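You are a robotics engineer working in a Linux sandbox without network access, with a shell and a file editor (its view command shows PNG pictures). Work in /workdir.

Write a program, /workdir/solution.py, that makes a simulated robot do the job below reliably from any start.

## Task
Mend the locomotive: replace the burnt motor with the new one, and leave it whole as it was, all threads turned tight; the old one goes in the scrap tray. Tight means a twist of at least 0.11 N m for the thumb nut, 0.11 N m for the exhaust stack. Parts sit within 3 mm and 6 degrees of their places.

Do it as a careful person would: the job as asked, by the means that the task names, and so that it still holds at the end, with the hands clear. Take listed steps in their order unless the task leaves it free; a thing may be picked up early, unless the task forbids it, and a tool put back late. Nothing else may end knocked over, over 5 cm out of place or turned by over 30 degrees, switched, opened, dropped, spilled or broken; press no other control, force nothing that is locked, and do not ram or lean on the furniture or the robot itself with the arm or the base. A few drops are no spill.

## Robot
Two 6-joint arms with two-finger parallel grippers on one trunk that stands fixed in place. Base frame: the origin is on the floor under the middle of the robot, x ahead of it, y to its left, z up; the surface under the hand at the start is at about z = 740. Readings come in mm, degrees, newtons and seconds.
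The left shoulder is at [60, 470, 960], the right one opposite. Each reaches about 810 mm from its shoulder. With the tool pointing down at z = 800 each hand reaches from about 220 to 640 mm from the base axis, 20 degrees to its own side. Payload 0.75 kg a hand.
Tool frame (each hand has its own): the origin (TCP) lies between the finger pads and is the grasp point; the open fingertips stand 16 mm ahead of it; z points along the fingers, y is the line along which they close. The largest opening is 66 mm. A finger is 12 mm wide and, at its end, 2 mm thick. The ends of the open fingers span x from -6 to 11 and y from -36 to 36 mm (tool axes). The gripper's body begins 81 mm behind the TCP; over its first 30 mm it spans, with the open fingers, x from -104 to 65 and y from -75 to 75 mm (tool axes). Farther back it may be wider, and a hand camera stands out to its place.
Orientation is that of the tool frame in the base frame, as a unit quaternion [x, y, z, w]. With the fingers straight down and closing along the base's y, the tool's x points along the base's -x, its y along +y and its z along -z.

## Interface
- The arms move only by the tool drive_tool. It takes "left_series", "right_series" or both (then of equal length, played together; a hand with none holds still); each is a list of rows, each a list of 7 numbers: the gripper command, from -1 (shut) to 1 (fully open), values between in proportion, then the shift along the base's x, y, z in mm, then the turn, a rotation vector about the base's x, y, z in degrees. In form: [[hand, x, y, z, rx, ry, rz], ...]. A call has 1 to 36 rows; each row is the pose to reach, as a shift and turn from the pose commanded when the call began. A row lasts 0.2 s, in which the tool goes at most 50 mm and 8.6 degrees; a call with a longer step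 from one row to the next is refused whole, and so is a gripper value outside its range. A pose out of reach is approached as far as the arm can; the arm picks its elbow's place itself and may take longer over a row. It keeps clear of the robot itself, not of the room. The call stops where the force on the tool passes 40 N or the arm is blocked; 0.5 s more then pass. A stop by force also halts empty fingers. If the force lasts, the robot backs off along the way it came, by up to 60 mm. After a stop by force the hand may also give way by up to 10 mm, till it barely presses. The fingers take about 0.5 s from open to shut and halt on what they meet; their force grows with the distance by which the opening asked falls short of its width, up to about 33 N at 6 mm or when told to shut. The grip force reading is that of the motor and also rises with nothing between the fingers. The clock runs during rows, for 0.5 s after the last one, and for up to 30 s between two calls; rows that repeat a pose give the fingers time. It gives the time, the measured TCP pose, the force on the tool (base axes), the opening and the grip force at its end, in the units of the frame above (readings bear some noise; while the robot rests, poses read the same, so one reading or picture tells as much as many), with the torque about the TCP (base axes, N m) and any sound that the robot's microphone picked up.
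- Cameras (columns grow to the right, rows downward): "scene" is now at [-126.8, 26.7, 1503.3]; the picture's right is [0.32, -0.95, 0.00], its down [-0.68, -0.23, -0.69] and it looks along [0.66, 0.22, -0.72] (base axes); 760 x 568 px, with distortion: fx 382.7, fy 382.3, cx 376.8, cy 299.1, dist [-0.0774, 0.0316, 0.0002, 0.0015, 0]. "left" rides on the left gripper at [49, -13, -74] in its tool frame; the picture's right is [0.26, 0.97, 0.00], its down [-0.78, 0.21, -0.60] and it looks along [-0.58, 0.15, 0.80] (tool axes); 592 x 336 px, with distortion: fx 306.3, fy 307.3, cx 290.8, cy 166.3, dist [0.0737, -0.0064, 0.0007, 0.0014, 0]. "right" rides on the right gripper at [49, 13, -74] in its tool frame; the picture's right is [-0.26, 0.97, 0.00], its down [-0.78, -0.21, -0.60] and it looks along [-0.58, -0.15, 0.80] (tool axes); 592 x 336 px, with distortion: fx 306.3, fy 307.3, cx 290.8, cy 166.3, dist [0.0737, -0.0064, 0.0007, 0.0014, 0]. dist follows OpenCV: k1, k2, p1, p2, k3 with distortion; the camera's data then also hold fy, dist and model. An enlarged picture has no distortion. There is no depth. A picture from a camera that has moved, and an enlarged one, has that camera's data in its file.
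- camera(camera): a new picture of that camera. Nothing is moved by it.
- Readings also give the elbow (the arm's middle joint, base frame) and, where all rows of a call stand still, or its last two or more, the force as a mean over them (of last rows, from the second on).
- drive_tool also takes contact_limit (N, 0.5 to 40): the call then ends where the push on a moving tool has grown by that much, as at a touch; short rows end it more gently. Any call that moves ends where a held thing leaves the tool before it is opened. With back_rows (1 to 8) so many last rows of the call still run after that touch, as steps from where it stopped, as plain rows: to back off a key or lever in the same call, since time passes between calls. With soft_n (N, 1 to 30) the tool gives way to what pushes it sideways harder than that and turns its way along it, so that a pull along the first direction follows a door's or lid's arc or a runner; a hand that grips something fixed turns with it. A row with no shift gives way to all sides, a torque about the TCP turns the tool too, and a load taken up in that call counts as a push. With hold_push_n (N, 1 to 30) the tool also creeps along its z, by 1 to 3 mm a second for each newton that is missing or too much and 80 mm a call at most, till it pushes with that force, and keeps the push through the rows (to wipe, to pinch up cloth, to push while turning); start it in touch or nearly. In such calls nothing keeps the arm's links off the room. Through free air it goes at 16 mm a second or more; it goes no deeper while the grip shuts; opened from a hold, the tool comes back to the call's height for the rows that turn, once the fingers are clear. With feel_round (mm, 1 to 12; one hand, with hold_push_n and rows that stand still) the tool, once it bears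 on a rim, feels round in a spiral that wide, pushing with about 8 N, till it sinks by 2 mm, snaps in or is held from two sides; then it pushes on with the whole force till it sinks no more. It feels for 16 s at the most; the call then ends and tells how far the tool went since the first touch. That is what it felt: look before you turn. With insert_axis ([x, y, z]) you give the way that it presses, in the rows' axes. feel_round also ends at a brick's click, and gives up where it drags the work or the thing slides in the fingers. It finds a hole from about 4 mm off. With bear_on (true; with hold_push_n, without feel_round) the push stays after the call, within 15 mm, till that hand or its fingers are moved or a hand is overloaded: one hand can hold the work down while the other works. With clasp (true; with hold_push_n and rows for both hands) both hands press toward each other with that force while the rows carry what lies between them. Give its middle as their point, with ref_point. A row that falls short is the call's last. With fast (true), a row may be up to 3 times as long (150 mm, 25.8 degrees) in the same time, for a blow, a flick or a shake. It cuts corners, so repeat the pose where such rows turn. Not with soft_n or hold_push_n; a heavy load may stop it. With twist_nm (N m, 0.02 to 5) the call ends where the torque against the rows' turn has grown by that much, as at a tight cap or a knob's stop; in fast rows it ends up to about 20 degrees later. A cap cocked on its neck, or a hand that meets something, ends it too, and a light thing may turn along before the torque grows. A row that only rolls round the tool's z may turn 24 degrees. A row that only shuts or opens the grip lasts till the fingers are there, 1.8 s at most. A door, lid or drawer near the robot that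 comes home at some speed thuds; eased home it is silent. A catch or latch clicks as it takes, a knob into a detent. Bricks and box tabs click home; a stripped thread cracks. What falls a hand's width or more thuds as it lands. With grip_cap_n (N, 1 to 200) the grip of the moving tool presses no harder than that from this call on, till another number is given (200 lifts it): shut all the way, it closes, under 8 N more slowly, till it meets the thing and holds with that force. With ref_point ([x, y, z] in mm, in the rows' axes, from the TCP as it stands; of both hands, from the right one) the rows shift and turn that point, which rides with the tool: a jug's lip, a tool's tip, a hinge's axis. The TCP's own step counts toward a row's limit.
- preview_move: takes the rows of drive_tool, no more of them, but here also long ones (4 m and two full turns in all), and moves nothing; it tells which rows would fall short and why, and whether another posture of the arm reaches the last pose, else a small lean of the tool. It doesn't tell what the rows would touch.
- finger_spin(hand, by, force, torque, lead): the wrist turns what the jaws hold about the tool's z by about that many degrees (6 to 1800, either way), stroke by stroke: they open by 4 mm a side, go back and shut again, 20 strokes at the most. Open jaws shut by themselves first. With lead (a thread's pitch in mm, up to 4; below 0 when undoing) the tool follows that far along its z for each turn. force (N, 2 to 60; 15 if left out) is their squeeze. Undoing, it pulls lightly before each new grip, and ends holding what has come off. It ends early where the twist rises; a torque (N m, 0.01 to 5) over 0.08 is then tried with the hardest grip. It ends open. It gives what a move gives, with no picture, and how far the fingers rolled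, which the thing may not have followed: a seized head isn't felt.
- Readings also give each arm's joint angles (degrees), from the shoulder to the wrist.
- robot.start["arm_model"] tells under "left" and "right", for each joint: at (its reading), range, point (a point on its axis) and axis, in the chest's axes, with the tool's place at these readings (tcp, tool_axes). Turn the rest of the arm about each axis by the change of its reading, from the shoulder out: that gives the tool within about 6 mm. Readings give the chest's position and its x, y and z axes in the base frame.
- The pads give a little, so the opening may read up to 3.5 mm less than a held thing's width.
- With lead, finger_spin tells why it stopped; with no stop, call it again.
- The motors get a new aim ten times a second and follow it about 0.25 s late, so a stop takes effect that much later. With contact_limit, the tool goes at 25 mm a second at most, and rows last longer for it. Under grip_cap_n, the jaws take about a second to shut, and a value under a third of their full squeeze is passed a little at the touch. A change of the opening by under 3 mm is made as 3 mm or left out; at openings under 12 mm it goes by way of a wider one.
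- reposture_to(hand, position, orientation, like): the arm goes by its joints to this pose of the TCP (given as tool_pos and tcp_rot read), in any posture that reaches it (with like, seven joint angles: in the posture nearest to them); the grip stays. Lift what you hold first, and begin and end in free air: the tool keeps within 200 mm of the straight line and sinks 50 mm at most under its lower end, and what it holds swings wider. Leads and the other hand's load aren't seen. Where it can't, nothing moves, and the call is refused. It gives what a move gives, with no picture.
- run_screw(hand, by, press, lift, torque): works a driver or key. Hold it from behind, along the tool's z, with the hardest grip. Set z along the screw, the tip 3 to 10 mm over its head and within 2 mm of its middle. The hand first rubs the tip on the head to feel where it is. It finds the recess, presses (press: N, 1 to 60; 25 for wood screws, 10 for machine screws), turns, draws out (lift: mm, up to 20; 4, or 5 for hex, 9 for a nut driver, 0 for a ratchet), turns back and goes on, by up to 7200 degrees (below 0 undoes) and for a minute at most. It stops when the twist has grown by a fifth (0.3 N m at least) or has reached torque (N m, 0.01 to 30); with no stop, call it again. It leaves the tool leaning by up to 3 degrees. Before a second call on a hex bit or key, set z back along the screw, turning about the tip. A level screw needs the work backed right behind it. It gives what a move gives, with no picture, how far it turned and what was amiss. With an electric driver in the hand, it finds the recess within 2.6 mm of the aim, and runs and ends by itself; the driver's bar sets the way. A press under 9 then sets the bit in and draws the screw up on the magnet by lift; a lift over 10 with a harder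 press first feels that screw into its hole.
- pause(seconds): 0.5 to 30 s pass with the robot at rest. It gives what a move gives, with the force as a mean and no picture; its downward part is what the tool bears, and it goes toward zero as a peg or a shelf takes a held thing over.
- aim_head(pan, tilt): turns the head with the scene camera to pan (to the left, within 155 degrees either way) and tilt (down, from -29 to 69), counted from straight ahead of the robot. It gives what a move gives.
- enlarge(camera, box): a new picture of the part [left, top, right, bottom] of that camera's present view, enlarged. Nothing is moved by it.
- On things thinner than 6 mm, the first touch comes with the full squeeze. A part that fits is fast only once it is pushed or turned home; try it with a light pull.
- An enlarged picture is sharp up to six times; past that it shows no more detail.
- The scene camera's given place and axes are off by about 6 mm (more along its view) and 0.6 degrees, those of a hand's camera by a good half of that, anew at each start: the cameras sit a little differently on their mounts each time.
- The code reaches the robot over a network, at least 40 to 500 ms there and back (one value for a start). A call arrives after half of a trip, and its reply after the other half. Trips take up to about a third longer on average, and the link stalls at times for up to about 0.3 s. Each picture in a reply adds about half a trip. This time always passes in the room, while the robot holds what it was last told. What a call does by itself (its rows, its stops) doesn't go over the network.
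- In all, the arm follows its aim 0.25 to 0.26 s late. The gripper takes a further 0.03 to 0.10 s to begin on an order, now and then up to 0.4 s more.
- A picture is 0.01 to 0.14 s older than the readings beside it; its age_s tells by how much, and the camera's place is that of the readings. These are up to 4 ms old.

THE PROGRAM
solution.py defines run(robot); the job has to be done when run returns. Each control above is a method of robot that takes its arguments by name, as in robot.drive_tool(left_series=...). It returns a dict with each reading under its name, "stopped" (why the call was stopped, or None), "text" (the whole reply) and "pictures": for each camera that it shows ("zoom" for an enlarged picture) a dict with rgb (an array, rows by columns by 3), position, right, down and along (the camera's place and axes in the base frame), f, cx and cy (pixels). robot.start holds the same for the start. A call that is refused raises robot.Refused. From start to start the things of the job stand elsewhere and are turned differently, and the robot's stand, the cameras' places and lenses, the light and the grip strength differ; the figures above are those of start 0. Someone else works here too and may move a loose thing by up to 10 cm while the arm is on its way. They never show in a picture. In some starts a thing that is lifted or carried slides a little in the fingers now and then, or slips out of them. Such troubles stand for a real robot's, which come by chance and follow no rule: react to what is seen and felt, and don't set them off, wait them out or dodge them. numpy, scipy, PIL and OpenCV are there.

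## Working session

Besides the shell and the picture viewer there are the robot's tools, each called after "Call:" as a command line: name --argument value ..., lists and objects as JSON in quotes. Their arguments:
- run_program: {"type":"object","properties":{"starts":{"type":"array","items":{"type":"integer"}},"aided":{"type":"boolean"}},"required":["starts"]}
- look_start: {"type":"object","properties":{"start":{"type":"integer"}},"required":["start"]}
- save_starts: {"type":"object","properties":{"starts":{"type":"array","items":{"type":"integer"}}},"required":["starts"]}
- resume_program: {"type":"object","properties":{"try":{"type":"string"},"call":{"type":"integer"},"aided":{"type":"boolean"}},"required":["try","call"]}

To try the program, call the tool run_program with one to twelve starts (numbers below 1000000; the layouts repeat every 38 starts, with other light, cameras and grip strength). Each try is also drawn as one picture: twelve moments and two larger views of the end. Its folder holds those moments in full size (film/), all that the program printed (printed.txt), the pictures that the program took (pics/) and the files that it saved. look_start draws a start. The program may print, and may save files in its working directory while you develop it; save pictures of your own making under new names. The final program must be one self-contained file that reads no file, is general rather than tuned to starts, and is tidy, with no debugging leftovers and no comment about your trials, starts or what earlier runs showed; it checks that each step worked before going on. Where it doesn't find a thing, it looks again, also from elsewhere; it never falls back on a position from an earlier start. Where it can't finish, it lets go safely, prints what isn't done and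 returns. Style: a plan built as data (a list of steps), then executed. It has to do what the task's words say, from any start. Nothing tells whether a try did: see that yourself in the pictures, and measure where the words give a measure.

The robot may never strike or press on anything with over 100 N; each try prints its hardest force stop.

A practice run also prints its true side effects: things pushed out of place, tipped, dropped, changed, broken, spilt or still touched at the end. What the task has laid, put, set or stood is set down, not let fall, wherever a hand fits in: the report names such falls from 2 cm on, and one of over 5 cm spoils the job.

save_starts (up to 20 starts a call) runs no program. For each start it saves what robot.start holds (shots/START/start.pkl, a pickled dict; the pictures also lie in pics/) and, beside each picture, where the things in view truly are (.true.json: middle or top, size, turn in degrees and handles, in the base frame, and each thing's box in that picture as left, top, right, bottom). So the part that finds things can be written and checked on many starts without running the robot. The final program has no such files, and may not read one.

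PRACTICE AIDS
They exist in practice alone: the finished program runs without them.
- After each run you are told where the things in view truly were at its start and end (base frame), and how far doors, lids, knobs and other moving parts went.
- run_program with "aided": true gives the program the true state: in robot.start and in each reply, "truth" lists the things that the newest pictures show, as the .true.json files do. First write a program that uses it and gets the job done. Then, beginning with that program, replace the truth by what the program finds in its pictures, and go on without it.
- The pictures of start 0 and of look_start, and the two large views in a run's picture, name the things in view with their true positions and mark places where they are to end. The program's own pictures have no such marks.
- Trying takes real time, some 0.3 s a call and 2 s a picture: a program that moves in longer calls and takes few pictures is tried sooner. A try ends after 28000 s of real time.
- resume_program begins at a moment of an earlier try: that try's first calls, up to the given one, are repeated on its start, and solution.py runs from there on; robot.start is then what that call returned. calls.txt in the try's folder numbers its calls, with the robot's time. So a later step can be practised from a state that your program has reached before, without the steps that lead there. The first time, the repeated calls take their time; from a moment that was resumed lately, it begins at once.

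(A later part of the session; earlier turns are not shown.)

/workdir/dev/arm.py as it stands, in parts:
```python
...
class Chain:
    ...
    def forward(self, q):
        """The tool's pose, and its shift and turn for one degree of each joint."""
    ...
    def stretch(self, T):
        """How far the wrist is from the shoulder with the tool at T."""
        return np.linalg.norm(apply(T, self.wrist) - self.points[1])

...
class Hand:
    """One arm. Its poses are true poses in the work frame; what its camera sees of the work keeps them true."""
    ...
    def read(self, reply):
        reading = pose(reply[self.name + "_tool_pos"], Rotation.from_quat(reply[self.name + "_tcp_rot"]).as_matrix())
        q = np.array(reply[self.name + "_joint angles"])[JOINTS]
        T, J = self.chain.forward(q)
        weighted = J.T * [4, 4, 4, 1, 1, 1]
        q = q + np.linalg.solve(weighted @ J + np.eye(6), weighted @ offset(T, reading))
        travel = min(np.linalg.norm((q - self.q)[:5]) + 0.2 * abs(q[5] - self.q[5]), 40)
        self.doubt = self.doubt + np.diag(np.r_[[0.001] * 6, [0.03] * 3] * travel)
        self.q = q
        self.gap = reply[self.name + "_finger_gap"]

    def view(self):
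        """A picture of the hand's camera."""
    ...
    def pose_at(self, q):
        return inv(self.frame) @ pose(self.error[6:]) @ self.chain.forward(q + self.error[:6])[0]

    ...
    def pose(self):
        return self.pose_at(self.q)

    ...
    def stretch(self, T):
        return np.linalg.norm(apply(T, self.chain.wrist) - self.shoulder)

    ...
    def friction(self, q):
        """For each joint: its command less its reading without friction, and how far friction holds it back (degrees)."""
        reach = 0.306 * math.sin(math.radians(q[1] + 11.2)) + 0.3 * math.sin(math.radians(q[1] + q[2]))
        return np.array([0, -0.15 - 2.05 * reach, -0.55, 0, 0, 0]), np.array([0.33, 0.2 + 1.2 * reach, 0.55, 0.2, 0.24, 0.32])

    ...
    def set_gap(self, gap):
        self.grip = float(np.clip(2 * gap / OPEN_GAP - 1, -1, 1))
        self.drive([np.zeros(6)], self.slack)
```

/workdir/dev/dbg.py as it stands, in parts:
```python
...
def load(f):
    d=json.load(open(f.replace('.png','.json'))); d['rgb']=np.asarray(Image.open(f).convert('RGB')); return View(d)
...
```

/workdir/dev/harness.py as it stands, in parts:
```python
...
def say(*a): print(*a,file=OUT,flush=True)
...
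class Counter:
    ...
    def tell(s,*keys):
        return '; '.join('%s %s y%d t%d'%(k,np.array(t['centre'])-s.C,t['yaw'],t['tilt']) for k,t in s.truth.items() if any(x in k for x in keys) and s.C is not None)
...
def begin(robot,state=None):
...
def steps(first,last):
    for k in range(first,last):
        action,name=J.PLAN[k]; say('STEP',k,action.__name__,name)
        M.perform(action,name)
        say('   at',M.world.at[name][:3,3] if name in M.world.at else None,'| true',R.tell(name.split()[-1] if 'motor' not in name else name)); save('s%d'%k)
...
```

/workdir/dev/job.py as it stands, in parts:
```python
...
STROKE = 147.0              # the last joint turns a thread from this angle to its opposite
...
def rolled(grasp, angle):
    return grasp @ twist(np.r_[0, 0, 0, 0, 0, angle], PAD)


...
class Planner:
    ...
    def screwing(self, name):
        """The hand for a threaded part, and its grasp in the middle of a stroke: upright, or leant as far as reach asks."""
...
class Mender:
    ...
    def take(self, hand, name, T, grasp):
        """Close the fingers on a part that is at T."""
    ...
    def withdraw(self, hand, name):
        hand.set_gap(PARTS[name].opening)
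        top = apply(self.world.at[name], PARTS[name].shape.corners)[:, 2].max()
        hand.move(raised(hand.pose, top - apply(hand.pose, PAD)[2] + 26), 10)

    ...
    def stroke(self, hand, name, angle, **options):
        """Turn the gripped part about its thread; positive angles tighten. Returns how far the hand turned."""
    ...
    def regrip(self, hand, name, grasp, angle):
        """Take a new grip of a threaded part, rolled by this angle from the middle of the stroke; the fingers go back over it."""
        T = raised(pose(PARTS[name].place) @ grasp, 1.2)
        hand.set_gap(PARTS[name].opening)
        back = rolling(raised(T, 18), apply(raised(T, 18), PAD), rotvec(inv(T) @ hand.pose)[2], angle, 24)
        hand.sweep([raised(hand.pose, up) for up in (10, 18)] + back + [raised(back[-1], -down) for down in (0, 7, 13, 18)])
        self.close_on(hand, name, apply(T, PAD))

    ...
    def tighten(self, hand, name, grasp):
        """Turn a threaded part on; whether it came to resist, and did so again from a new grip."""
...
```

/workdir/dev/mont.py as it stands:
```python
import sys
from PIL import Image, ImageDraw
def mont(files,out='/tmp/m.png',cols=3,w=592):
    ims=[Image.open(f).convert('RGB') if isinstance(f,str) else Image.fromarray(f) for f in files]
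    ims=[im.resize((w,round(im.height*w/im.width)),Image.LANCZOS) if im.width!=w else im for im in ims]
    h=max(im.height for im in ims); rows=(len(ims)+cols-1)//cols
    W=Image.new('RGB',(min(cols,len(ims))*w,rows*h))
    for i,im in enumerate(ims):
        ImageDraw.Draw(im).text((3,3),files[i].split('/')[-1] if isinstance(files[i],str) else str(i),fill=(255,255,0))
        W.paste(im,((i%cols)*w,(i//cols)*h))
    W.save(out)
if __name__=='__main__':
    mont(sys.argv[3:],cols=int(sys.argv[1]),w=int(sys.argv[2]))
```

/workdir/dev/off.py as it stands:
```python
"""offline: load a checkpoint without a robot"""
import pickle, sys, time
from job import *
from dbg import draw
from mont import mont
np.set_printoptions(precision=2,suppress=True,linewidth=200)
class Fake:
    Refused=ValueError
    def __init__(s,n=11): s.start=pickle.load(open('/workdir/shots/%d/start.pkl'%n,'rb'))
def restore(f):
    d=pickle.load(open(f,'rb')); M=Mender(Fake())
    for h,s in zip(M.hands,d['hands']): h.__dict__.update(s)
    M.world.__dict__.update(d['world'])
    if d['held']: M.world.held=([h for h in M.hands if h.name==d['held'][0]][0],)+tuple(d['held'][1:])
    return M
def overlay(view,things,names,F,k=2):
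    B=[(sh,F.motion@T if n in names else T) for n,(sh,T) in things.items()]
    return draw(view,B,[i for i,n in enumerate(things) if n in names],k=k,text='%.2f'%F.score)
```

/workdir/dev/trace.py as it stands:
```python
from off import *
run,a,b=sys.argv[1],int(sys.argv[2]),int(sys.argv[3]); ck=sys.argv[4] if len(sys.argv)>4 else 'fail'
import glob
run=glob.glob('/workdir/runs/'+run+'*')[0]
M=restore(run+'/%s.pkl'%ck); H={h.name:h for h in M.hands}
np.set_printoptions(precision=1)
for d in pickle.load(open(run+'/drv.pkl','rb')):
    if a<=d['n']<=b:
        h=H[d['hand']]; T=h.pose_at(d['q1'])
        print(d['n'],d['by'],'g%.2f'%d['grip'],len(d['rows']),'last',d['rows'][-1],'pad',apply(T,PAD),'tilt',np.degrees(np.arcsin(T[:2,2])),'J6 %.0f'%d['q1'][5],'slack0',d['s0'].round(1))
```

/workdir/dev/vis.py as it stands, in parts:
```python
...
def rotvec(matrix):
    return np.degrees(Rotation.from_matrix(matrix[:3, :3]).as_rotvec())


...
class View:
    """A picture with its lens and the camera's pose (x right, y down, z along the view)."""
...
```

```bash
cd /workdir; cat runs/035_start11/out.txt | cut -c1-260 | grep -v "rolled to -14"
```

```text
STEP 10 screw_on front nut
   screwing front nut left lean 0.0 stretch 574
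   screwing front nut left lean 0.0 stretch 574
   438 sight_loose/sight front nut x [-0.5 -1.2 -1.1 -0.   0.  -0.1] s0.57 n75
   440 sight_loose/sight front nut x [-0.   0.2 -0.6 -0.   0.   0. ] s0.62 n77
   447 shut gap 17.6 pad [-62.4 358.1 760.5] tilt [-1.3 -0.2]
   viewpoint [0. 0.]
   455 take_bearings/sight_loco loco x [ 0.  -0.6 -0.8  0.2  0.2  0.2] s0.59 n317
   455 sight_held/sight front nut x [-0.6  0.5  0.3  0.  -0.  -0. ] s0.51 n73
   457 take_bearings/sight_loco loco x [ 0.   0.1 -0.2  0.   0.1  0. ] s0.59 n309
   457 sight_held/sight front nut x [-0.   0.  -0.1  0.   0.  -0. ] s0.52 n73
   458 g/sight_over_place loco x [-0.2  0.1  0.   0.   0.   0. ] s0.55 n1940
   458 sight_over_place/sight front nut x [0. 0. 0. 0. 0. 0.] s0.00 n0
   458 hangs at [-1.2  0.1 32.7  0.2 -0.1 -0. ]
   460 take_bearings/sight_loco loco x [-0.3  0.1 -0.3 -0.   0.2  0.2] s0.63 n312
   460 sight_held/sight front nut x [-0.  0. -0.  0. -0. -0.] s0.53 n74
   461 g/sight_over_place loco x [-0.2  0.1  0.   0.   0.   0. ] s0.55 n1920
   461 sight_over_place/sight front nut x [0. 0. 0. 0. 0. 0.] s0.00 n0
   461 hangs at [ 0.7 -0.  21.5  0.  -0.  -0.2]
   464 ease x3 miss [ 0.3 -0.1 -0.3]
   468 plumb x4 miss [-0.3 -1.2  0.7]
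   469 press (4, 1.2) {} foot [ -0.4 -47.5 839.9] F [5.3, -9.2, 7.2] | 
   485 ease x3 miss [ 0.3 -0.2  0.7]
   493 ease x4 miss [ 0.  -0.1 -1.2]
   500 ease x3 miss [0.9 0.  0.2]
   STOP 514 drive_tool stopped in row 16 (left hand): the torque grew by the amount asked; the commanded pose is now the measured one
   514 rolled to -89 gap 17.6 pad [ -1.7 -48.4 844.3] tilt [-1.   0.2] M -0.39
   STOP 520 drive_tool stopped in row 3 (left hand): the torque grew by the amount asked; the commanded pose is now the measured one
   520 rolled to 125 gap 17.6 pad [  0.4 -46.5 843.2] tilt [-1.1  0.9] M -0.19
   at [  0. -46. 834.] | true thumb nut [  0. -46. 840.] y-40 t0
== saved s10 call 527 t 968.3 real 192
STEP 11 screw_on rear nut
   screwing rear nut left lean 0.0 stretch 525
   screwing rear nut left lean 0.0 stretch 525
   531 sight_loose/sight rear nut x [ 1.1 -1.2  0.1  0.  -0.  -0.1] s0.60 n77
   537 shut gap 18.7 pad [-107.   104.4  761.6] tilt [-0.1  0. ]
   viewpoint [  0. -65.]
   544 take_bearings/sight_loco loco x [-0.2 -0.5  2.  -0.5 -0.2 -0.5] s0.58 n358
   544 sight_held/sight rear nut x [ 0.6  0.4  0.3  0.  -0.  -0. ] s0.43 n89
   546 take_bearings/sight_loco loco x [ 1.1  0.1 -1.3  0.1  0.5  0.2] s0.64 n293
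   546 sight_held/sight rear nut x [ 0.2  0.2 -0.2  0.  -0.   0. ] s0.42 n87
   547 g/sight_over_place loco x [-0.1 -0.1 -0.   0.   0.   0. ] s0.55 n1966
   547 sight_over_place/sight rear nut x [0. 0. 0. 0. 0. 0.] s0.00 n0
   547 hangs at [-0.4 -1.  33.1 -0.2 -0.3 -0. ]
   549 take_bearings/sight_loco loco x [-0.2 -0.1  0.   0.1  0.2 -0. ] s0.69 n276
   549 sight_held/sight rear nut x [-0.1  0.1 -0.2  0.   0.  -0. ] s0.43 n88
   550 g/sight_over_place loco x [-0.1 -0.1  0.   0.   0.   0. ] s0.56 n1947
   550 sight_over_place/sight rear nut x [0. 0. 0. 0. 0. 0.] s0.00 n0
   550 hangs at [-0.   0.4 21.3 -0.2 -0.1  0.1]
   554 ease x4 miss [-0.2  0.1 -2.5]
   557 plumb x3 miss [-0.4 -0.9  0.3]
   558 press (4, 1.2) {} foot [ -0.2  16.9 838.3] F [0.8, -2.2, 7.3] | 
   566 ease x5 miss [ 0.1 -0.8  0.2]
   STOP 596 drive_tool stopped in row 12 (left hand): the torque grew by the amount asked; the commanded pose is now the measured one
   596 rolled to -37 gap 17.6 pad [ -0.1  18.4 845. ] tilt [ 0.1 -0. ] M -0.29
   STOP 601 drive_tool stopped in row 3 (left hand): the torque grew by the amount asked; the commanded pose is now the measured one
   601 rolled to 117 gap 17.6 pad [  0.3  18.1 843.8] tilt [-0.6  1.4] M -0.41
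   at [  0.  18. 834.] | true thumb nut [  0. -46. 840.] y-40 t0
== saved s11 call 608 t 1142.6 real 365
STEP 12 put_on bonnet
   plan bonnet left pitch 0 J6 [154, 143] stretch [490, 552] to [  0.  -28.1 794. ] lean [ 0.1 -0. ] [0. 0.]
   612 sight_loose/sight bonnet x [ 0.1 -1.2  0.9 -0.1 -0.1 -0.2] s0.71 n159
   622 shut gap 51.1 pad [-108.2  -29.5  793.3] tilt [-0.2 -0. ]
   viewpoint [-65. -65.]
   629 take_bearings/sight_loco loco x [ 0.3  1.   0.5 -0.  -0.4 -0.2] s0.54 n171
   629 sight_held/sight bonnet x [-0.6 -1.2  0.9 -0.3  0.  -0. ] s0.65 n270
   631 take_bearings/sight_loco loco x [0. 0. 0. 0. 0. 0.] s0.00 n0
   631 sight_held/sight bonnet x [ 0.  -0.3 -0.   0.1 -0.1  0. ] s0.78 n264
   632 g/sight_over_place loco x [-0.1 -0.1  0.   0.   0.   0. ] s0.53 n1940
   632 sight_over_place/sight bonnet x [ 1.2  0.8 -1.3  0.1 -0.  -0.4] s0.57 n507
   632 hangs at [ 1.   0.6 90.4  0.2 -0.  -0.3]
   634 take_bearings/sight_loco loco x [0. 0. 0. 0. 0. 0.] s0.00 n0
   634 sight_held/sight bonnet x [ 0.  -0.6 -0.1 -0.1  0.1  0.3] s0.80 n269
   635 g/sight_over_place loco x [-0.1 -0.1  0.   0.   0.  -0. ] s0.47 n1212
   635 sight_over_place/sight bonnet x [ 1.   1.2 -1.6  0.3  0.1 -0.2] s0.47 n501
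   635 hangs at [ 0.7  1.1 24.   0.  -0.1 -0.1]
   637 ease x2 miss [-0.  -0.3 -1.4]
   642 plumb x5 miss [-0.8 -0.9  1.4]
   643 press (4, 1.2) {} foot [ -0.7 -29.3 794.8] F [3.3, -4.3, 7.7] | 
   648 check_fitted/confirm bonnet x [ 0.1  0.3 -0.  -0.  -0.  -0.2] s0.64 n480
   at [  0.  -28.1 794. ] | true bonnet [  0. -27. 825.] y-90 t0
== saved s12 call 651 t 1208.9 real 428
STEP 13 screw_on stack
   screwing stack right lean 0.0 stretch 563
   screwing stack right lean 0.0 stretch 563
   655 sight_loose/sight stack x [-0.5  0.1  0.3  0.   0.3  0. ] s0.72 n121
   663 shut gap 14.0 pad [ -96.2 -210.3  762.5] tilt [0.3 0.3]
   viewpoint [  0. -65.]
   670 take_bearings/sight_loco loco x [-0.1  0.4  0.6 -0.3 -0.1 -0.1] s0.49 n323
   670 sight_held/sight stack x [ 0.3  0.1  0.4  0.  -0.1 -0. ] s0.70 n131
   672 take_bearings/sight_loco loco x [ 0.1 -0.4 -1.2 -0.   0.1  0.1] s0.48 n115
   672 sight_held/sight stack x [-0.   0.  -0.1 -0.  -0.  -0. ] s0.67 n131
   673 g/sight_over_place loco x [-0.1 -0.1  0.  -0.   0.  -0. ] s0.50 n1648
   673 sight_over_place/sight stack x [-0.6  0.2 -0.5 -0.  -0.1  0. ] s0.74 n67
   673 hangs at [-0.3 -0.8 31.4 -0.3 -0.4  0.1]
   675 take_bearings/sight_loco loco x [-0.1  0.2 -0.1 -0.   0.1  0.1] s0.48 n112
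   675 sight_held/sight stack x [ 0.4 -0.1  0.6 -0.  -0.  -0. ] s0.66 n131
   676 g/sight_over_place loco x [-0.1 -0.1  0.  -0.   0.  -0. ] s0.49 n1638
   676 sight_over_place/sight stack x [-0.9 -0.1 -0.8 -0.  -0.1 -0. ] s0.75 n74
   676 hangs at [-0.8  0.4 20.9  0.  -0.   0.1]
   682 ease x6 miss [0.1 0.1 2.7]
   687 plumb x5 miss [-0.5 -0.8 -1.1]
   688 press (4, 1.2) {} foot [ -0.  -86.8 858.6] F [3.3, 4.8, 6.1] | 
   689 rolled to 144 gap 14.0 pad [  0.2 -86.4 868.9] tilt [-0.9  0.1] M 0.1
   695 rolled to 145 gap 14.8 pad [  0.5 -84.9 868.9] tilt [-1.8 -0.7] M 0.1
   700 rolled to 146 gap 14.0 pad [ -0.5 -86.5 866.9] tilt [ 0.3 -0.7] M 0.09
   704 rolled to 145 gap 14.8 pad [ -0.2 -86.2 867.3] tilt [-0.6 -0.2] M 0.12
   708 rolled to 145 gap 14.4 pad [ -0.2 -86.3 868. ] tilt [-0.1 -0.5] M 0.33
   STOP 712 drive_tool stopped in row 3 (right hand): the torque grew by the amount asked; the commanded pose is now the measured one
   712 rolled to -111 gap 14.0 pad [  1.4 -87.1 866.5] tilt [ 0.  -0.2] M -0.15
   717 ease x3 miss [ 0.8 -0.2 -0.9]
   STOP 719 drive_tool stopped in row 3 (right hand): the torque grew by the amount asked; the commanded pose is now the measured one
   719 rolled to -110 gap 14.0 pad [ -2.9 -86.2 866.8] tilt [-0.1  0.6] M -0.14
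   at [  0.  -86.1 856. ] | true stack [ -1. -86. 872.] y9 t0
== saved s13 call 726 t 1359.3 real 575
STEP 14 put_on cab
   plan cab left pitch 0 J6 [38, 45] stretch [316, 491] to [  0.   72.3 794. ] lean [ 0. -0.] [0. 0.]
   730 sight_loose/sight cab x [-2.5 -1.  -2.2 -0.1 -0.   0.2] s0.87 n127
   739 shut gap 49.7 pad [-96.5 221.3 830.9] tilt [-0.1 -0.5]
   viewpoint [-65.  65.]
   746 take_bearings/sight_loco loco x [-2.   0.4 -1.1 -0.2  0.1  0.3] s0.60 n110
   746 sight_held/sight cab x [-0.1  0.1  0.6 -0.3  0.1 -0.5] s0.68 n212
   748 take_bearings/sight_loco loco x [ 0.3 -0.   0.3  0.  -0.  -0. ] s0.70 n37
   748 sight_held/sight cab x [ 0.1  0.2 -0.2  1.1 -0.3  0. ] s0.56 n203
   749 g/sight_over_place loco x [-0.1 -0.1  0.   0.   0.   0. ] s0.47 n1617
   749 sight_over_place/sight cab x [ 0.1 -0.5  0.3 -0.9  0.3 -0.2] s0.67 n721
   749 hangs at [-0.9  1.3 77.5  0.4  0.1  0. ]
   751 take_bearings/sight_loco loco x [ 0. -0.  0.  0. -0. -0.] s0.76 n12
   751 sight_held/sight cab x [-0.3  0.4 -0.1  0.5 -0.1  0.1] s0.60 n200
   752 g/sight_over_place loco x [-0.1 -0.1  0.   0.   0.   0. ] s0.45 n1389
   752 sight_over_place/sight cab x [ 0.1  0.6 -0.4 -0.5  0.3 -0.1] s0.62 n644
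   752 hangs at [-2.7 -1.7 19.8 -0.6  0.1  0. ]
   754 take_bearings/sight_loco loco x [ 0.1 -0.   0.1  0.  -0.  -0. ] s0.72 n14
   754 sight_held/sight cab x [ 0.1 -0.5  0.1  0.5 -0.2  0.1] s0.60 n203
   755 g/sight_over_place loco x [-0.1 -0.1  0.   0.   0.   0. ] s0.43 n1410
   755 sight_over_place/sight cab x [ 0.5  0.3 -0.1 -0.7  0.2 -0.1] s0.59 n656
   755 hangs at [-0.1  1.4 19.3  0.1  0.2  0.1]
   760 ease x5 miss [0.3 0.1 1.8]
   765 plumb x5 miss [-0.  -0.4  0.4]
   766 press (4, 1.2) {} foot [ -0.   72.  795.3] F [1.4, -2.6, 6.1] | 
   771 check_fitted/confirm cab x [-0.2  0.2 -0.  -0.   0.  -0.3] s0.58 n724
   774 survey/follow_loco loco x [-0.1  0.   0.  -0.   0.   0.4] s0.45 n2605
   at [  0.   72.3 794. ] | true cab [  1.  68. 846.] y-91 t0
== saved s14 call 774 t 1429.5 real 646
```

View /workdir/runs/035_start11/film.png

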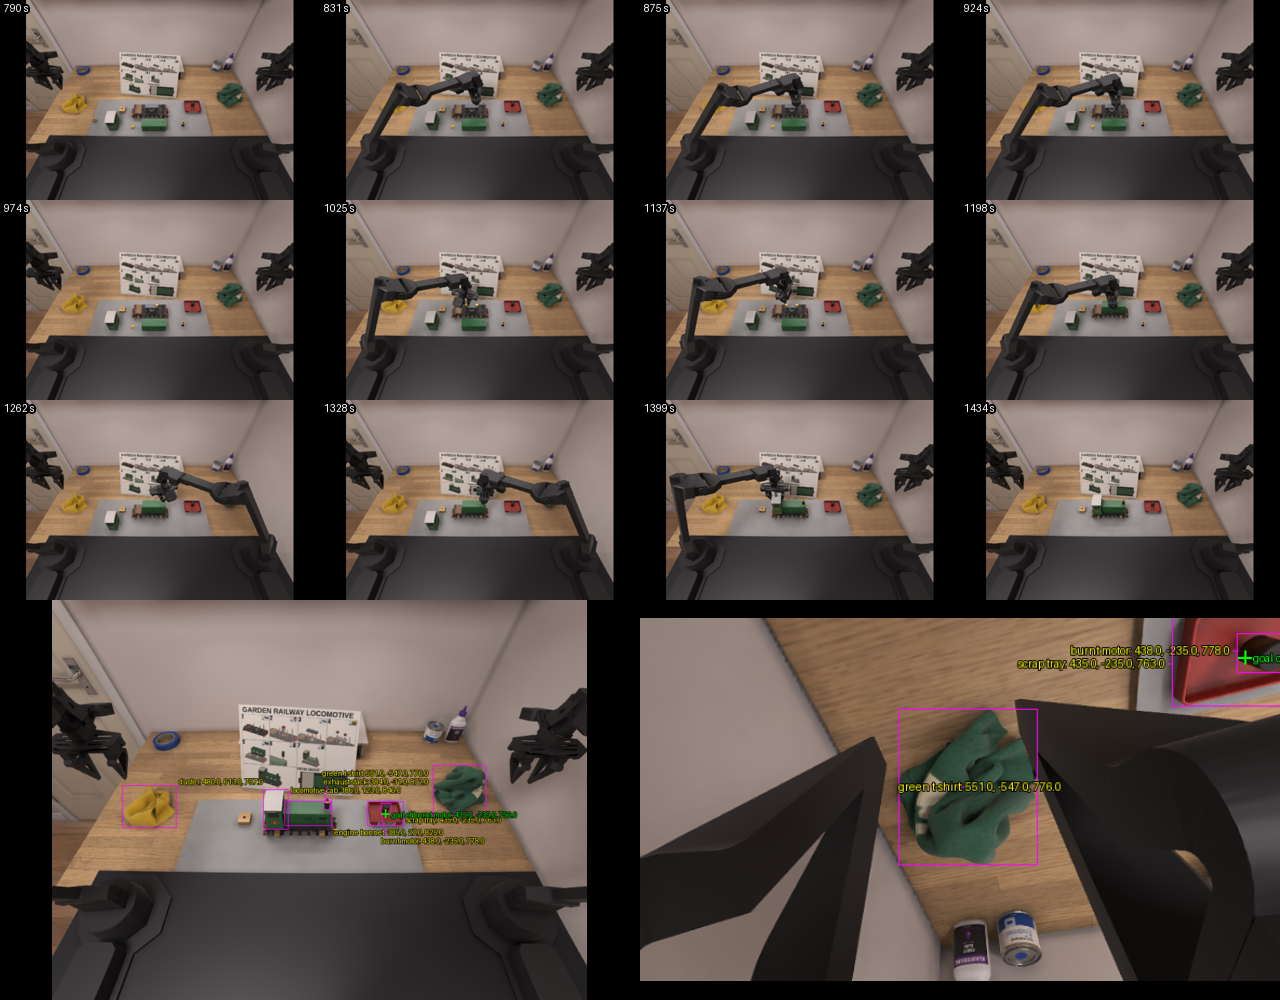

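```bash
cd /workdir/dev; python - <<'E'
s=open('arm.py').read()
s=s.replace('''        self.gap = reply[self.name + "_finger_gap"]
''','''        self.gap = reply[self.name + "_finger_gap"]
        self.torque = -reading[:3, 2] @ reply[self.name + "_moment"]          # against a roll that tightens
''')
open('arm.py','w').write(s)
E
cat > ../solution.py <<'E'
import sys; sys.path.insert(0,'/workdir/dev')
from harness import *
@guarded
def run(robot):
    R,M=begin(robot); steps(0,1)
    name='stack'; hand,grasp=M.planner.screwing(name); P=pose(PARTS[name].place)
    def curve(tag,step,n):
        q0=hand.q[5]; out=[]
        for k in range(n):
            M.stroke(hand,name,step); out.append('%.0f:%.2f'%(abs(hand.q[5]-q0),hand.torque))
        say('CURVE',tag,' '.join(out),'| F',R.last[hand.name+'_grasp_force'],R.tell('stack'))
    def look(): R.camera(camera='scene'); say('   true',R.tell('stack'))
    M.take(hand,name,P,rolled(grasp,STROKE)); look()
    curve('undo initial',-4,10); curve('more',-15,8); look()
    M.regrip(hand,name,grasp,STROKE); M.stroke(hand,name,-294); M.regrip(hand,name,grasp,-STROKE)
    say('tight',M.tighten(hand,name,grasp)); hand.set_gap(42); look(); hand.set_gap(0)
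    M.regrip(hand,name,grasp,STROKE)
    curve('undo after stops',-4,10); curve('more',-15,8); look()
    M.regrip(hand,name,grasp,-STROKE)
    curve('tighten',12,22); look()
    M.regrip(hand,name,grasp,STROKE)
    curve('undo after slip',-4,10); curve('more',-15,10); look()
    M.regrip(hand,name,grasp,-STROKE); M.stroke(hand,name,294); look(); M.regrip(hand,name,grasp,-STROKE); M.stroke(hand,name,294); look()
    M.regrip(hand,name,grasp,STROKE)
    curve('undo after long slip',-4,10); look()
    M.withdraw(hand,name)
E
```

```text
(no output)
```

Call:
run_program --starts '[1,6]' --aided true

```text
start 1: the program ran to its end; ended at 73 s after 38 calls; force stops 0; side effects: none; picture: runs/036_start1/film.png
truly, at the start (base frame, mm): new motor middle [445.0, 337.0, 774.0], turned 40.0 degrees; engine bonnet middle [435.0, 27.0, 825.0], turned -90.0 degrees; locomotive cab middle [435.0, 123.0, 846.0], turned -90.0 degrees; exhaust stack middle [435.0, -31.0, 872.0], turned -90.0 degrees; scrap tray top [485.0, -235.0, 756.0], turned 90.0 degrees; locomotive chassis middle [435.0, 55.0, 814.0], turned -90.0 degrees; locomotive project board middle [400.0, 55.0, 760.0], turned -90.0 degrees; scrap tray middle [485.0, -235.0, 763.0], turned -90.0 degrees; locomotive leaflet middle [700.0, 65.0, 873.0], turned -86.0 degrees
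truly, at the end (base frame, mm): new motor middle [445.0, 337.0, 774.0], turned 40.0 degrees; engine bonnet middle [435.0, 27.0, 825.0], turned -90.0 degrees; locomotive cab middle [435.0, 123.0, 846.0], turned -90.0 degrees; exhaust stack middle [435.0, -31.0, 872.0], turned -90.0 degrees; scrap tray top [485.0, -235.0, 756.0], turned 90.0 degrees; locomotive chassis middle [435.0, 55.0, 814.0], turned -90.0 degrees; locomotive project board middle [400.0, 55.0, 760.0], turned -90.0 degrees; scrap tray middle [485.0, -235.0, 763.0], turned -90.0 degrees; locomotive leaflet middle [700.0, 65.0, 873.0], turned -86.0 degrees; duster middle [530.0, 613.0, 757.0], its own corners [[550.0, 625.0, 741.0], [598.0, 683.0, 741.0], [525.0, 665.0, 743.0], [504.0, 510.0, 742.0]], 33% lying open

start 6: the program ran to its end; ended at 182 s after 139 calls; force stops 0; side effects: lo stack is still touched; picture: runs/036_start6/film.png
truly, at the start (base frame, mm): new motor middle [425.0, 259.0, 774.0], turned 100.0 degrees; engine bonnet middle [435.0, -23.0, 825.0], turned -90.0 degrees; locomotive cab middle [435.0, 73.0, 846.0], turned -90.0 degrees; exhaust stack middle [435.0, -81.0, 872.0], turned -90.0 degrees; scrap tray top [485.0, -285.0, 756.0], turned 90.0 degrees; locomotive chassis middle [435.0, 5.0, 814.0], turned -90.0 degrees; locomotive project board middle [400.0, 5.0, 760.0], turned -90.0 degrees; scrap tray middle [485.0, -285.0, 763.0], turned -90.0 degrees
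truly, at the end (base frame, mm): new motor middle [425.0, 259.0, 774.0], turned 100.0 degrees; engine bonnet middle [432.0, -23.0, 826.0], turned -90.0 degrees; locomotive cab middle [431.0, 72.0, 847.0], turned -90.0 degrees; exhaust stack middle [430.0, -81.0, 873.0], turned -127.0 degrees; scrap tray top [485.0, -285.0, 756.0], turned 90.0 degrees; locomotive chassis middle [433.0, 5.0, 815.0], turned -90.0 degrees; locomotive project board middle [400.0, 5.0, 760.0], turned -90.0 degrees; scrap tray middle [485.0, -285.0, 763.0], turned -90.0 degrees; locomotive leaflet middle [716.0, 4.0, 873.0], turned -90.0 degrees; duster middle [530.0, 563.0, 757.0], its own corners [[550.0, 575.0, 741.0], [598.0, 633.0, 741.0], [525.0, 615.0, 743.0], [504.0, 460.0, 742.0]], 33% lying open
```

```bash
cd /workdir; for r in 036_start1 036_start6; do cat runs/$r/out.txt | cut -c1-300 | grep -v "rolled to"; done; grep "rolled to" runs/036_start6/out.txt | tail -45 | cut -c1-120
```

```text
STEP 0 get_ready locomotive
   5 get_ready/find_loco loco x [22.5 48.   0.2  0.2  0.4 -0.1] s0.54 n1940
   6 get_ready/find_loco loco x [-0.2  0.1  0.2  0.2  0.4  0. ] s0.53 n1990
   13 get_ready/calibrate -1 x [-1.6 -1.1  3.3  0.1 -0.2  0. ] s0.85 n191
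   15 take_bearings/sight_loco loco x [ 7.2 -0.3 -0.6 -2.8  1.   3.3] s0.42 n805
   15 take_bearings/sight_loco loco x [ 7.1 -0.6 -0.7 -2.7  0.9  3.4] s0.50 n1135
   17 take_bearings/sight_loco loco x [ 0.1  0.4 -0.3  0.1 -0.2  0. ] s0.46 n830
   23 get_ready/calibrate -1 x [ 3.6 -6.9  1.9  0.3 -0.  -0.4] s0.86 n191
   25 take_bearings/sight_loco loco x [-9.2 -5.3  2.7  0.9  3.4 -5.3] s0.18 n812
   25 take_bearings/sight_loco loco x [ 9.9 -4.7  1.6  0.7  3.4 -5.9] s0.53 n1153
   27 take_bearings/sight_loco loco x [-1.1  0.   0.  -0.1  0.2 -0.1] s0.52 n553
   at None | true locomotive leaflet [265.  10. 873.] y-86 t0
== saved s0 call 32 t 59.8 real 60
   screwing stack right lean 0.0 stretch 592
   36 take_bearings/sight_loco loco x [-0.6  1.7 -0.8  0.2  0.1  0.1] s0.61 n228
Traceback (most recent call last):
  File "/workdir/dev/harness.py", line 99, in run
    try: f(robot)
         ~^^^^^^^
  File "solution.py", line 13, in run
    M.take(hand,name,P,rolled(grasp,STROKE)); look()
    ~~~~~~^^^^^^^^^^^^^^^^^^^^^^^^^^^^^^^^^^
  File "/workdir/dev/job.py", line 212, in take
    hand.ease(goal + (0, 0, over - 8), PAD, 1.0, 0.1)
    ~~~~~~~~~^^^^^^^^^^^^^^^^^^^^^^^^^^^^^^^^^^^^^^^^
  File "/workdir/dev/harness.py", line 50, in g
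    n0=R.n; r=f(s,*a,**k); post(s,r,n0,*a,**k); return r
              ~^^^^^^^^^^
  File "/workdir/dev/arm.py", line 256, in ease
    raise Trouble("the hand is held off its aim")
arm.Trouble: the hand is held off its aim

== saved fail call 38 t 73.1 real 68
STEP 0 get_ready locomotive
   5 get_ready/find_loco loco x [20.4 43.7  1.6  0.1 -0.4 -0.2] s0.55 n1874
   6 get_ready/find_loco loco x [ 0.2  0.   1.5  0.1 -0.4  0. ] s0.54 n1895
   13 get_ready/calibrate -1 x [ 1.5  0.8  3.7 -0.   0.1  0. ] s0.87 n193
   15 take_bearings/sight_loco loco x [ 0.6  1.8  1.4 -0.   2.2  1.5] s0.42 n794
   15 take_bearings/sight_loco loco x [0.5 1.7 1.4 0.  2.2 1.5] s0.48 n1061
   17 take_bearings/sight_loco loco x [ 0.1 -0.6  0.1  0.  -0.1  0.1] s0.46 n781
   23 get_ready/calibrate -1 x [-2.5  0.7 -3.3 -0.  -0.   0.2] s0.91 n196
   25 take_bearings/sight_loco loco x [-3.2 -7.7 -0.2  1.7  3.9  2.2] s0.53 n752
   27 take_bearings/sight_loco loco x [ 1.1 -0.8  0.1  0.2  0.3  0.2] s0.52 n623
   at None | true locomotive leaflet [281.  -1. 873.] y-90 t0
== saved s0 call 32 t 50.0 real 54
   screwing stack right lean 0.0 stretch 556
   36 take_bearings/sight_loco loco x [-0.1 -0.5 -0.3  0.4  0.2  0.1] s0.65 n208
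   39 ease x3 miss [-0.5 -0.2 -1.1]
   46 shut gap 14.4 pad [  0.2 -86.3 865.9] tilt [ 0.3 -0.1]
   true stack [  0. -86. 872.] y-90 t0
CURVE undo initial 3:-0.17 8:-0.16 12:-0.13 16:-0.10 20:-0.05 24:-0.11 28:-0.15 32:-0.11 36:-0.15 40:-0.11 | F 33.0 stack [ -1. -86. 873.] y-50 t0
CURVE more 15:-0.10 30:-0.05 45:-0.10 60:-0.12 75:-0.10 90:-0.11 105:-0.12 120:-0.15 | F 33.2 stack [  0. -86. 873.] y73 t0
   true stack [  0. -86. 873.] y73 t0
   75 ease x3 miss [ 0.6 -0.4  0.4]
   STOP 81 drive_tool stopped in row 14 (right hand): the torque grew by the amount asked; the commanded pose is now the measured one
   STOP 86 drive_tool stopped in row 8 (right hand): the torque grew by the amount asked; the commanded pose is now the measured one
tight True
   true stack [  0. -85. 872.] y-128 t0
   89 shut gap 12.8 pad [  0.2 -95.5 865.4] tilt [-1.8 -2.4]
   95 ease x4 miss [-0.   0.1  0.3]
CURVE undo after stops 3:-0.34 7:-0.30 12:-0.29 16:-0.30 20:-0.26 24:-0.22 28:-0.22 32:-0.24 36:-0.21 40:-0.18 | F 32.7 stack [  0. -86. 872.] y-126 t0
CURVE more 15:-0.35 30:-0.21 45:-0.18 59:-0.31 75:-0.29 90:-0.34 105:-0.38 120:-0.28 | F 33.0 stack [  5. -85. 873.] y-103 t2
   true stack [  4. -85. 873.] y-103 t2
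   STOP 139 drive_tool stopped in row 1 (right hand): the held thing left the tool; the commanded pose is now the measured one
Traceback (most recent call last):
  File "/workdir/dev/harness.py", line 50, in g
    n0=R.n; r=f(s,*a,**k); post(s,r,n0,*a,**k); return r
              ~^^^^^^^^^^
  File "/workdir/dev/arm.py", line 277, in sweep
    self.follow([self.joints_for(T) for T in poses], fast=True, **options)
    ~~~~~~~~~~~^^^^^^^^^^^^^^^^^^^^^^^^^^^^^^^^^^^^^^^^^^^^^^^^^^^^^^^^^^^
  File "/workdir/dev/arm.py", line 197, in follow
    self.stopped = self.drive(rows, at - self.q + slack, **options)["stopped"]
                   ~~~~~~~~~~^^^^^^^^^^^^^^^^^^^^^^^^^^^^^^^^^^^^^^
  File "/workdir/dev/harness.py", line 67, in drive
    try: return _drive(h,rows,slack,**o)
                ~~~~~~^^^^^^^^^^^^^^^^^^
  File "/workdir/dev/arm.py", line 178, in drive
    raise Trouble(why)
arm.Trouble: stopped in row 1 (right hand): the held thing left the tool; the commanded pose is now the measured one

== saved fail call 139 t 181.8 real 221
   62 rolled to 28 gap 14.4 pad [  0.5 -86.4 865.9] tilt [-0.4 -0.4] M -0.09
   63 rolled to 13 gap 14.4 pad [  0.6 -86.2 866. ] tilt [-0.4 -0.4] M -0.11
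   64 rolled to -2 gap 14.4 pad [  0.7 -86.5 866. ] tilt [-0.5 -0.6] M -0.13
   65 rolled to -17 gap 14.4 pad [  0.7 -86.5 866.2] tilt [-0.6 -0.5] M -0.13
   70 rolled to -151 gap 14.8 pad [  0.8 -86.4 868.7] tilt [ 0.5 -0.2] M -0.1
   77 rolled to 143 gap 14.8 pad [  1.2 -86.  868.6] tilt [-0.7 -0.2] M 0.15
   81 rolled to 52 gap 14.0 pad [  0.4 -86.3 867.1] tilt [ 0.2 -0.2] M -0.19
   86 rolled to -35 gap 12.8 pad [  0.3 -95.9 867. ] tilt [-1.8 -2.5] M -0.46
   97 rolled to 139 gap 14.8 pad [  0.6 -85.7 868.7] tilt [-1.1 -1.3] M -0.33
   98 rolled to 135 gap 14.8 pad [  0.5 -85.7 868.7] tilt [-1.1 -1.3] M -0.29
   99 rolled to 130 gap 14.8 pad [  0.9 -85.8 868.5] tilt [-1.  -1.3] M -0.28
   100 rolled to 127 gap 15.2 pad [  1.  -85.8 868.5] tilt [-1.  -1.4] M -0.31
   101 rolled to 122 gap 15.2 pad [  0.8 -85.8 868.5] tilt [-1.1 -1.5] M -0.25
   102 rolled to 118 gap 15.2 pad [  0.9 -85.4 868.5] tilt [-1.1 -1.5] M -0.21
   103 rolled to 114 gap 14.8 pad [  1.  -84.9 868.7] tilt [-1.1 -1.5] M -0.21
   104 rolled to 110 gap 14.8 pad [  0.9 -84.8 868.7] tilt [-1.1 -1.5] M -0.23
   105 rolled to 106 gap 14.8 pad [  0.6 -84.7 868.7] tilt [-1.1 -1.5] M -0.2
   106 rolled to 102 gap 14.4 pad [ -0.  -84.3 868.4] tilt [-1.3 -1.5] M -0.17
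   107 rolled to 87 gap 14.8 pad [ -0.9 -83.4 868.6] tilt [-1.3 -1.4] M -0.37
   108 rolled to 72 gap 15.2 pad [ -1.2 -84.4 868.7] tilt [-1.1 -1.5] M -0.21
   109 rolled to 57 gap 14.4 pad [ -1.9 -85.1 868.7] tilt [-1.3 -1.4] M -0.2
   110 rolled to 43 gap 14.8 pad [ -3.5 -85.7 868.7] tilt [-1.5 -1.7] M -0.35
   111 rolled to 27 gap 14.4 pad [ -4.4 -87.6 868.8] tilt [-1.8 -2.1] M -0.28
   112 rolled to 12 gap 14.0 pad [ -3.4 -89.9 869.2] tilt [-1.9 -2.2] M -0.37
   113 rolled to -3 gap 13.6 pad [ -2.1 -92.4 869.4] tilt [-2.2 -2.2] M -0.39
   114 rolled to -18 gap 13.6 pad [  0.2 -94.  869.3] tilt [-2.2 -2.2] M -0.3
   120 rolled to -140 gap 14.0 pad [ -1.1 -86.3 867.2] tilt [-0.5 -0.8] M 0.32
   121 rolled to -128 gap 14.0 pad [ -0.6 -86.3 867.2] tilt [-0.6 -0.9] M 0.4
   122 rolled to -116 gap 14.4 pad [ -0.2 -86.3 867.2] tilt [-0.5 -0.8] M 0.35
   123 rolled to -104 gap 14.8 pad [ -0.6 -85.7 867. ] tilt [-0.5 -0.7] M 0.23
   124 rolled to -92 gap 14.4 pad [ -0.9 -85.1 866.9] tilt [-0.6 -0.6] M 0.12
   125 rolled to -80 gap 14.0 pad [ -0.8 -85.1 867. ] tilt [-0.4 -0.7] M 0.29
   126 rolled to -68 gap 14.4 pad [ -0.6 -84.9 867. ] tilt [-0.4 -0.7] M 0.31
   127 rolled to -56 gap 14.8 pad [ -0.3 -83.4 866.8] tilt [-0.3 -0.5] M 0.25
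   128 rolled to -43 gap 14.4 pad [  0.4 -83.5 866.8] tilt [-0.4 -0.5] M 0.12
   129 rolled to -32 gap 14.0 pad [  0.6 -84.7 866.6] tilt [-0.5 -0.6] M 0.4
   130 rolled to -20 gap 14.8 pad [  1.  -84.9 866.5] tilt [-0.5 -0.5] M 0.33
   131 rolled to -8 gap 14.8 pad [  1.9 -84.5 866.4] tilt [-0.4 -0.3] M 0.23
   132 rolled to 5 gap 14.0 pad [  2.3 -85.1 866.7] tilt [-0.4 -0.4] M 0.06
   133 rolled to 16 gap 14.0 pad [  3.2 -85.  866.6] tilt [-0.2 -0.1] M 0.42
   134 rolled to 28 gap 14.8 pad [  4.6 -85.5 866.6] tilt [0.1 0.1] M 0.31
   135 rolled to 40 gap 14.0 pad [  5.7 -86.8 867. ] tilt [0.5 0.5] M 0.22
   136 rolled to 52 gap 13.6 pad [  6.4 -88.4 867.1] tilt [0.5 0.6] M 0.31
   137 rolled to 64 gap 12.4 pad [  6.3 -90.8 867.1] tilt [0.4 0.7] M 0.2
   138 rolled to 76 gap 11.2 pad [  5.9 -93.7 867.2] tilt [0.2 0.9] M 0.2
```

```bash
cd /workdir/dev; python trace.py 036_start1 33 40; python - <<'E'
from off import *
M=restore('/workdir/runs/036_start1/fail.pkl'); h=M.hands[1]
for d in pickle.load(open('/workdir/runs/036_start1/drv.pkl','rb')):
    if d['n']>=34:
        print(d['n'],d['q0'],d['q1'],'want',d['slack'],'s0',d['s0'],h.stretch(h.pose_at(d['q1'])),h.friction(d['q1']))
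print(h.chain.length,h.error)
E
```

```text
33 g g0.27 1 last [0. 0. 0. 0. 0. 0.] pad [ -98.9 -554.2 1052.4] tilt [-0.  -0.4] J6 -2 slack0 [-0.3  0.5 -0.4 -0.1 -0.1 -0.3]
34 move g0.27 14 last [ 63.7 427.7 -17.6  -2.5   6.4 -96.4] pad [ -27.4 -117.3 1030.6] tilt [ 0.4 -0.2] J6 151 slack0 [-0.2  0.5 -0.3 -0.1  0.1 -0.2]
35 move g0.27 4 last [  31.8   30.6 -113.6    0.4    0.3   -1.9] pad [  1.  -85.7 915.8] tilt [0.1 0. ] J6 151 slack0 [ 0.2  0.8 -0.5  0.2  0.1  0.3]
37 steer g0.27 2 last [-4.5  2.1 -1.5  0.   0.   0. ] pad [  1.7 -85.4 911.1] tilt [0.2 0. ] J6 152 slack0 [-0.1  0.5  0.   0.2 -0.2  0.1]
38 steer g0.27 1 last [-1.6 -0.7 -3.3  0.   0.   0. ] pad [ -0.7 -87.9 897.5] tilt [-0.5 -0.7] J6 152 slack0 [ 0.3 -0.8  0.5  0.1 -0.1  0.3]
34 [ -7.3  -14.08 104.32   3.23  90.98  -2.08] [ 48.02  44.59  23.85   3.22 112.64 150.53] want [ 55.37  61.74 -85.56   0.36  24.29 153.46] s0 [-0.24  0.5  -0.32 -0.11  0.1  -0.22] 602.0297239994842 (array([ 0.  , -1.24, -0.55,  0.  ,  0.  ,  0.  ]), array([0.33, 0.84, 0.55, 0.2 , 0.24, 0.32]))
35 [ 48.02  44.59  23.85   3.22 112.64 150.53] [ 47.85  53.58  29.34   3.56  98.15 151.47] want [ -0.33   9.14   6.32   0.45 -15.07   0.86] s0 [ 0.18  0.8  -0.48  0.16  0.13  0.31] 598.0910743634416 (array([ 0.  , -1.33, -0.55,  0.  ,  0.  ,  0.  ]), array([0.33, 0.89, 0.55, 0.2 , 0.24, 0.32]))
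37 [ 47.86  53.25  29.93   3.49  97.84 151.59] [ 47.82  53.6   30.21   3.56  97.23 151.91] want [ 0.36 -0.45  2.15  0.16 -1.38  0.52] s0 [-0.12  0.5   0.03  0.16 -0.19  0.11] 597.3433356142888 (array([ 0.  , -1.33, -0.55,  0.  ,  0.  ,  0.  ]), array([0.33, 0.89, 0.55, 0.2 , 0.24, 0.32]))
38 [ 47.82  53.6   30.21   3.56  97.23 151.91] [ 47.83  53.23  33.51   3.57  95.33 151.92] want [ 0.38 -1.92  3.27  0.08 -1.8   0.27] s0 [ 0.32 -0.8   0.48  0.09 -0.13  0.31] 594.1890289603649 (array([ 0.  , -1.33, -0.55,  0.  ,  0.  ,  0.  ]), array([0.33, 0.89, 0.55, 0.2 , 0.24, 0.32]))
605.9023941389703 [  0.91  -0.08   0.2   -3.61  -1.3   -4.34 -14.41   1.26  -1.3 ]
```

```bash
cd /workdir/dev; python - <<'E'
from off import *
import glob
for run,ck in (('035_start11','s14'),('032_start11','s8'),('032_start3','fail'),('036_start6','fail'),('036_start1','fail')):
    M=restore('/workdir/runs/%s/%s.pkl'%(run,ck)); H={h.name:h for h in M.hands}; last={}; D={'left':[],'right':[]}
    for d in pickle.load(open('/workdir/runs/%s/drv.pkl'%run,'rb')):
        h=H[d['hand']]
        if h.name in last and np.abs(last[h.name]-d['q0']).max()>1e-9:
            A,B=h.chain.forward(last[h.name])[0],h.chain.forward(d['q0'])[0]
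            E=inv(A)@B; D[h.name].append(np.r_[E[:3,3],rotvec(E)])
        last[h.name]=d['q1']
    for k,v in D.items():
        if v: print(run,k,len(v),'mean',np.mean(v,0),'sd',np.std(v,0),'max',np.abs(v).max(0))
for n in range(0,20,3):
    s=pickle.load(open('/workdir/shots/%d/start.pkl'%n,'rb'))
    for name in ('left','right'):
        T=pose(s[name+'_tool_pos'],Rotation.from_quat(s[name+'_tcp_rot']).as_matrix()); h=Hand(Fake(n),name)
        E=inv(h.stated_mount)@inv(T)@View(s['pictures'][name]).pose; print(n,name,E[:3,3],rotvec(E),end=' | ')
    print()
E
```

```text
035_start11 left 18 mean [-0.83  0.15  0.55 -0.02 -0.05 -0.  ] sd [0.43 0.42 0.74 0.08 0.07 0.05] max [1.78 1.19 2.24 0.28 0.29 0.09]
035_start11 right 4 mean [-0.22 -0.17  0.46  0.1   0.01  0.09] sd [0.49 0.41 0.4  0.07 0.12 0.04] max [1.04 0.85 1.12 0.18 0.21 0.14]
032_start11 left 25 mean [-0.4   0.21  0.86 -0.03  0.   -0.03] sd [0.57 0.53 0.6  0.08 0.08 0.09] max [1.34 1.11 2.43 0.21 0.15 0.39]
032_start11 right 8 mean [-0.42 -0.14  0.29 -0.03  0.03  0.07] sd [0.46 0.49 0.57 0.08 0.14 0.07] max [1.13 0.84 1.06 0.14 0.27 0.18]
032_start3 left 5 mean [-0.78 -0.2   0.63 -0.01  0.02  0.09] sd [0.28 0.72 0.62 0.07 0.03 0.12] max [1.32 1.07 1.44 0.12 0.07 0.28]
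032_start3 right 13 mean [-0.28 -0.42  0.41  0.03  0.04  0.11] sd [0.38 0.47 0.79 0.08 0.1  0.09] max [0.87 1.27 2.13 0.16 0.2  0.34]
036_start6 left 3 mean [-0.62 -0.81  0.5   0.04  0.03 -0.03] sd [0.29 0.28 0.48 0.05 0.06 0.11] max [1.01 1.06 1.17 0.08 0.1  0.15]
036_start6 right 4 mean [-0.16 -0.06 -0.06 -0.    0.    0.01] sd [0.41 0.4  0.36 0.04 0.07 0.03] max [0.75 0.73 0.5  0.06 0.12 0.05]
036_start1 left 3 mean [-1.06 -0.61  0.28  0.07 -0.04  0.  ] sd [0.07 0.19 0.37 0.06 0.04 0.1 ] max [1.14 0.86 0.74 0.15 0.08 0.13]
036_start1 right 4 mean [-0.3  -0.08  0.02  0.08 -0.    0.15] sd [0.15 0.16 0.45 0.09 0.07 0.08] max [0.44 0.35 0.8  0.16 0.11 0.27]
0 left [ 0.17 -0.06  0.57] [-0.01  0.05 -0.  ] | 0 right [-0.1   0.69  0.39] [0.01 0.08 0.01] | 
3 left [-0.41  0.38  0.72] [-0.   -0.01  0.07] | 3 right [-0.07 -0.02 -0.09] [-0.03 -0.06  0.09] | 
6 left [-0.45  0.04  0.43] [-0.01 -0.04 -0.05] | 6 right [-0.02  0.12 -0.26] [-0.01 -0.11 -0.03] | 
9 left [0.37 0.68 0.65] [ 0.12  0.14 -0.16] | 9 right [-0.3   0.77  0.06] [ 0.01  0.07 -0.09] | 
12 left [-0.46  0.39  0.69] [-0.11 -0.02 -0.04] | 12 right [-0.4   0.36  0.23] [-0.14 -0.02  0.1 ] | 
15 left [-0.68  0.45  0.73] [ 0.02  0.08 -0.11] | 15 right [-0.52 -0.27 -0.3 ] [-0.05 -0.05  0.02] | 
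18 left [0.65 0.18 0.77] [ 0.01 -0.14 -0.12] | 18 right [0.33 1.1  0.69] [-0.12 -0.2  -0.03] | 
```

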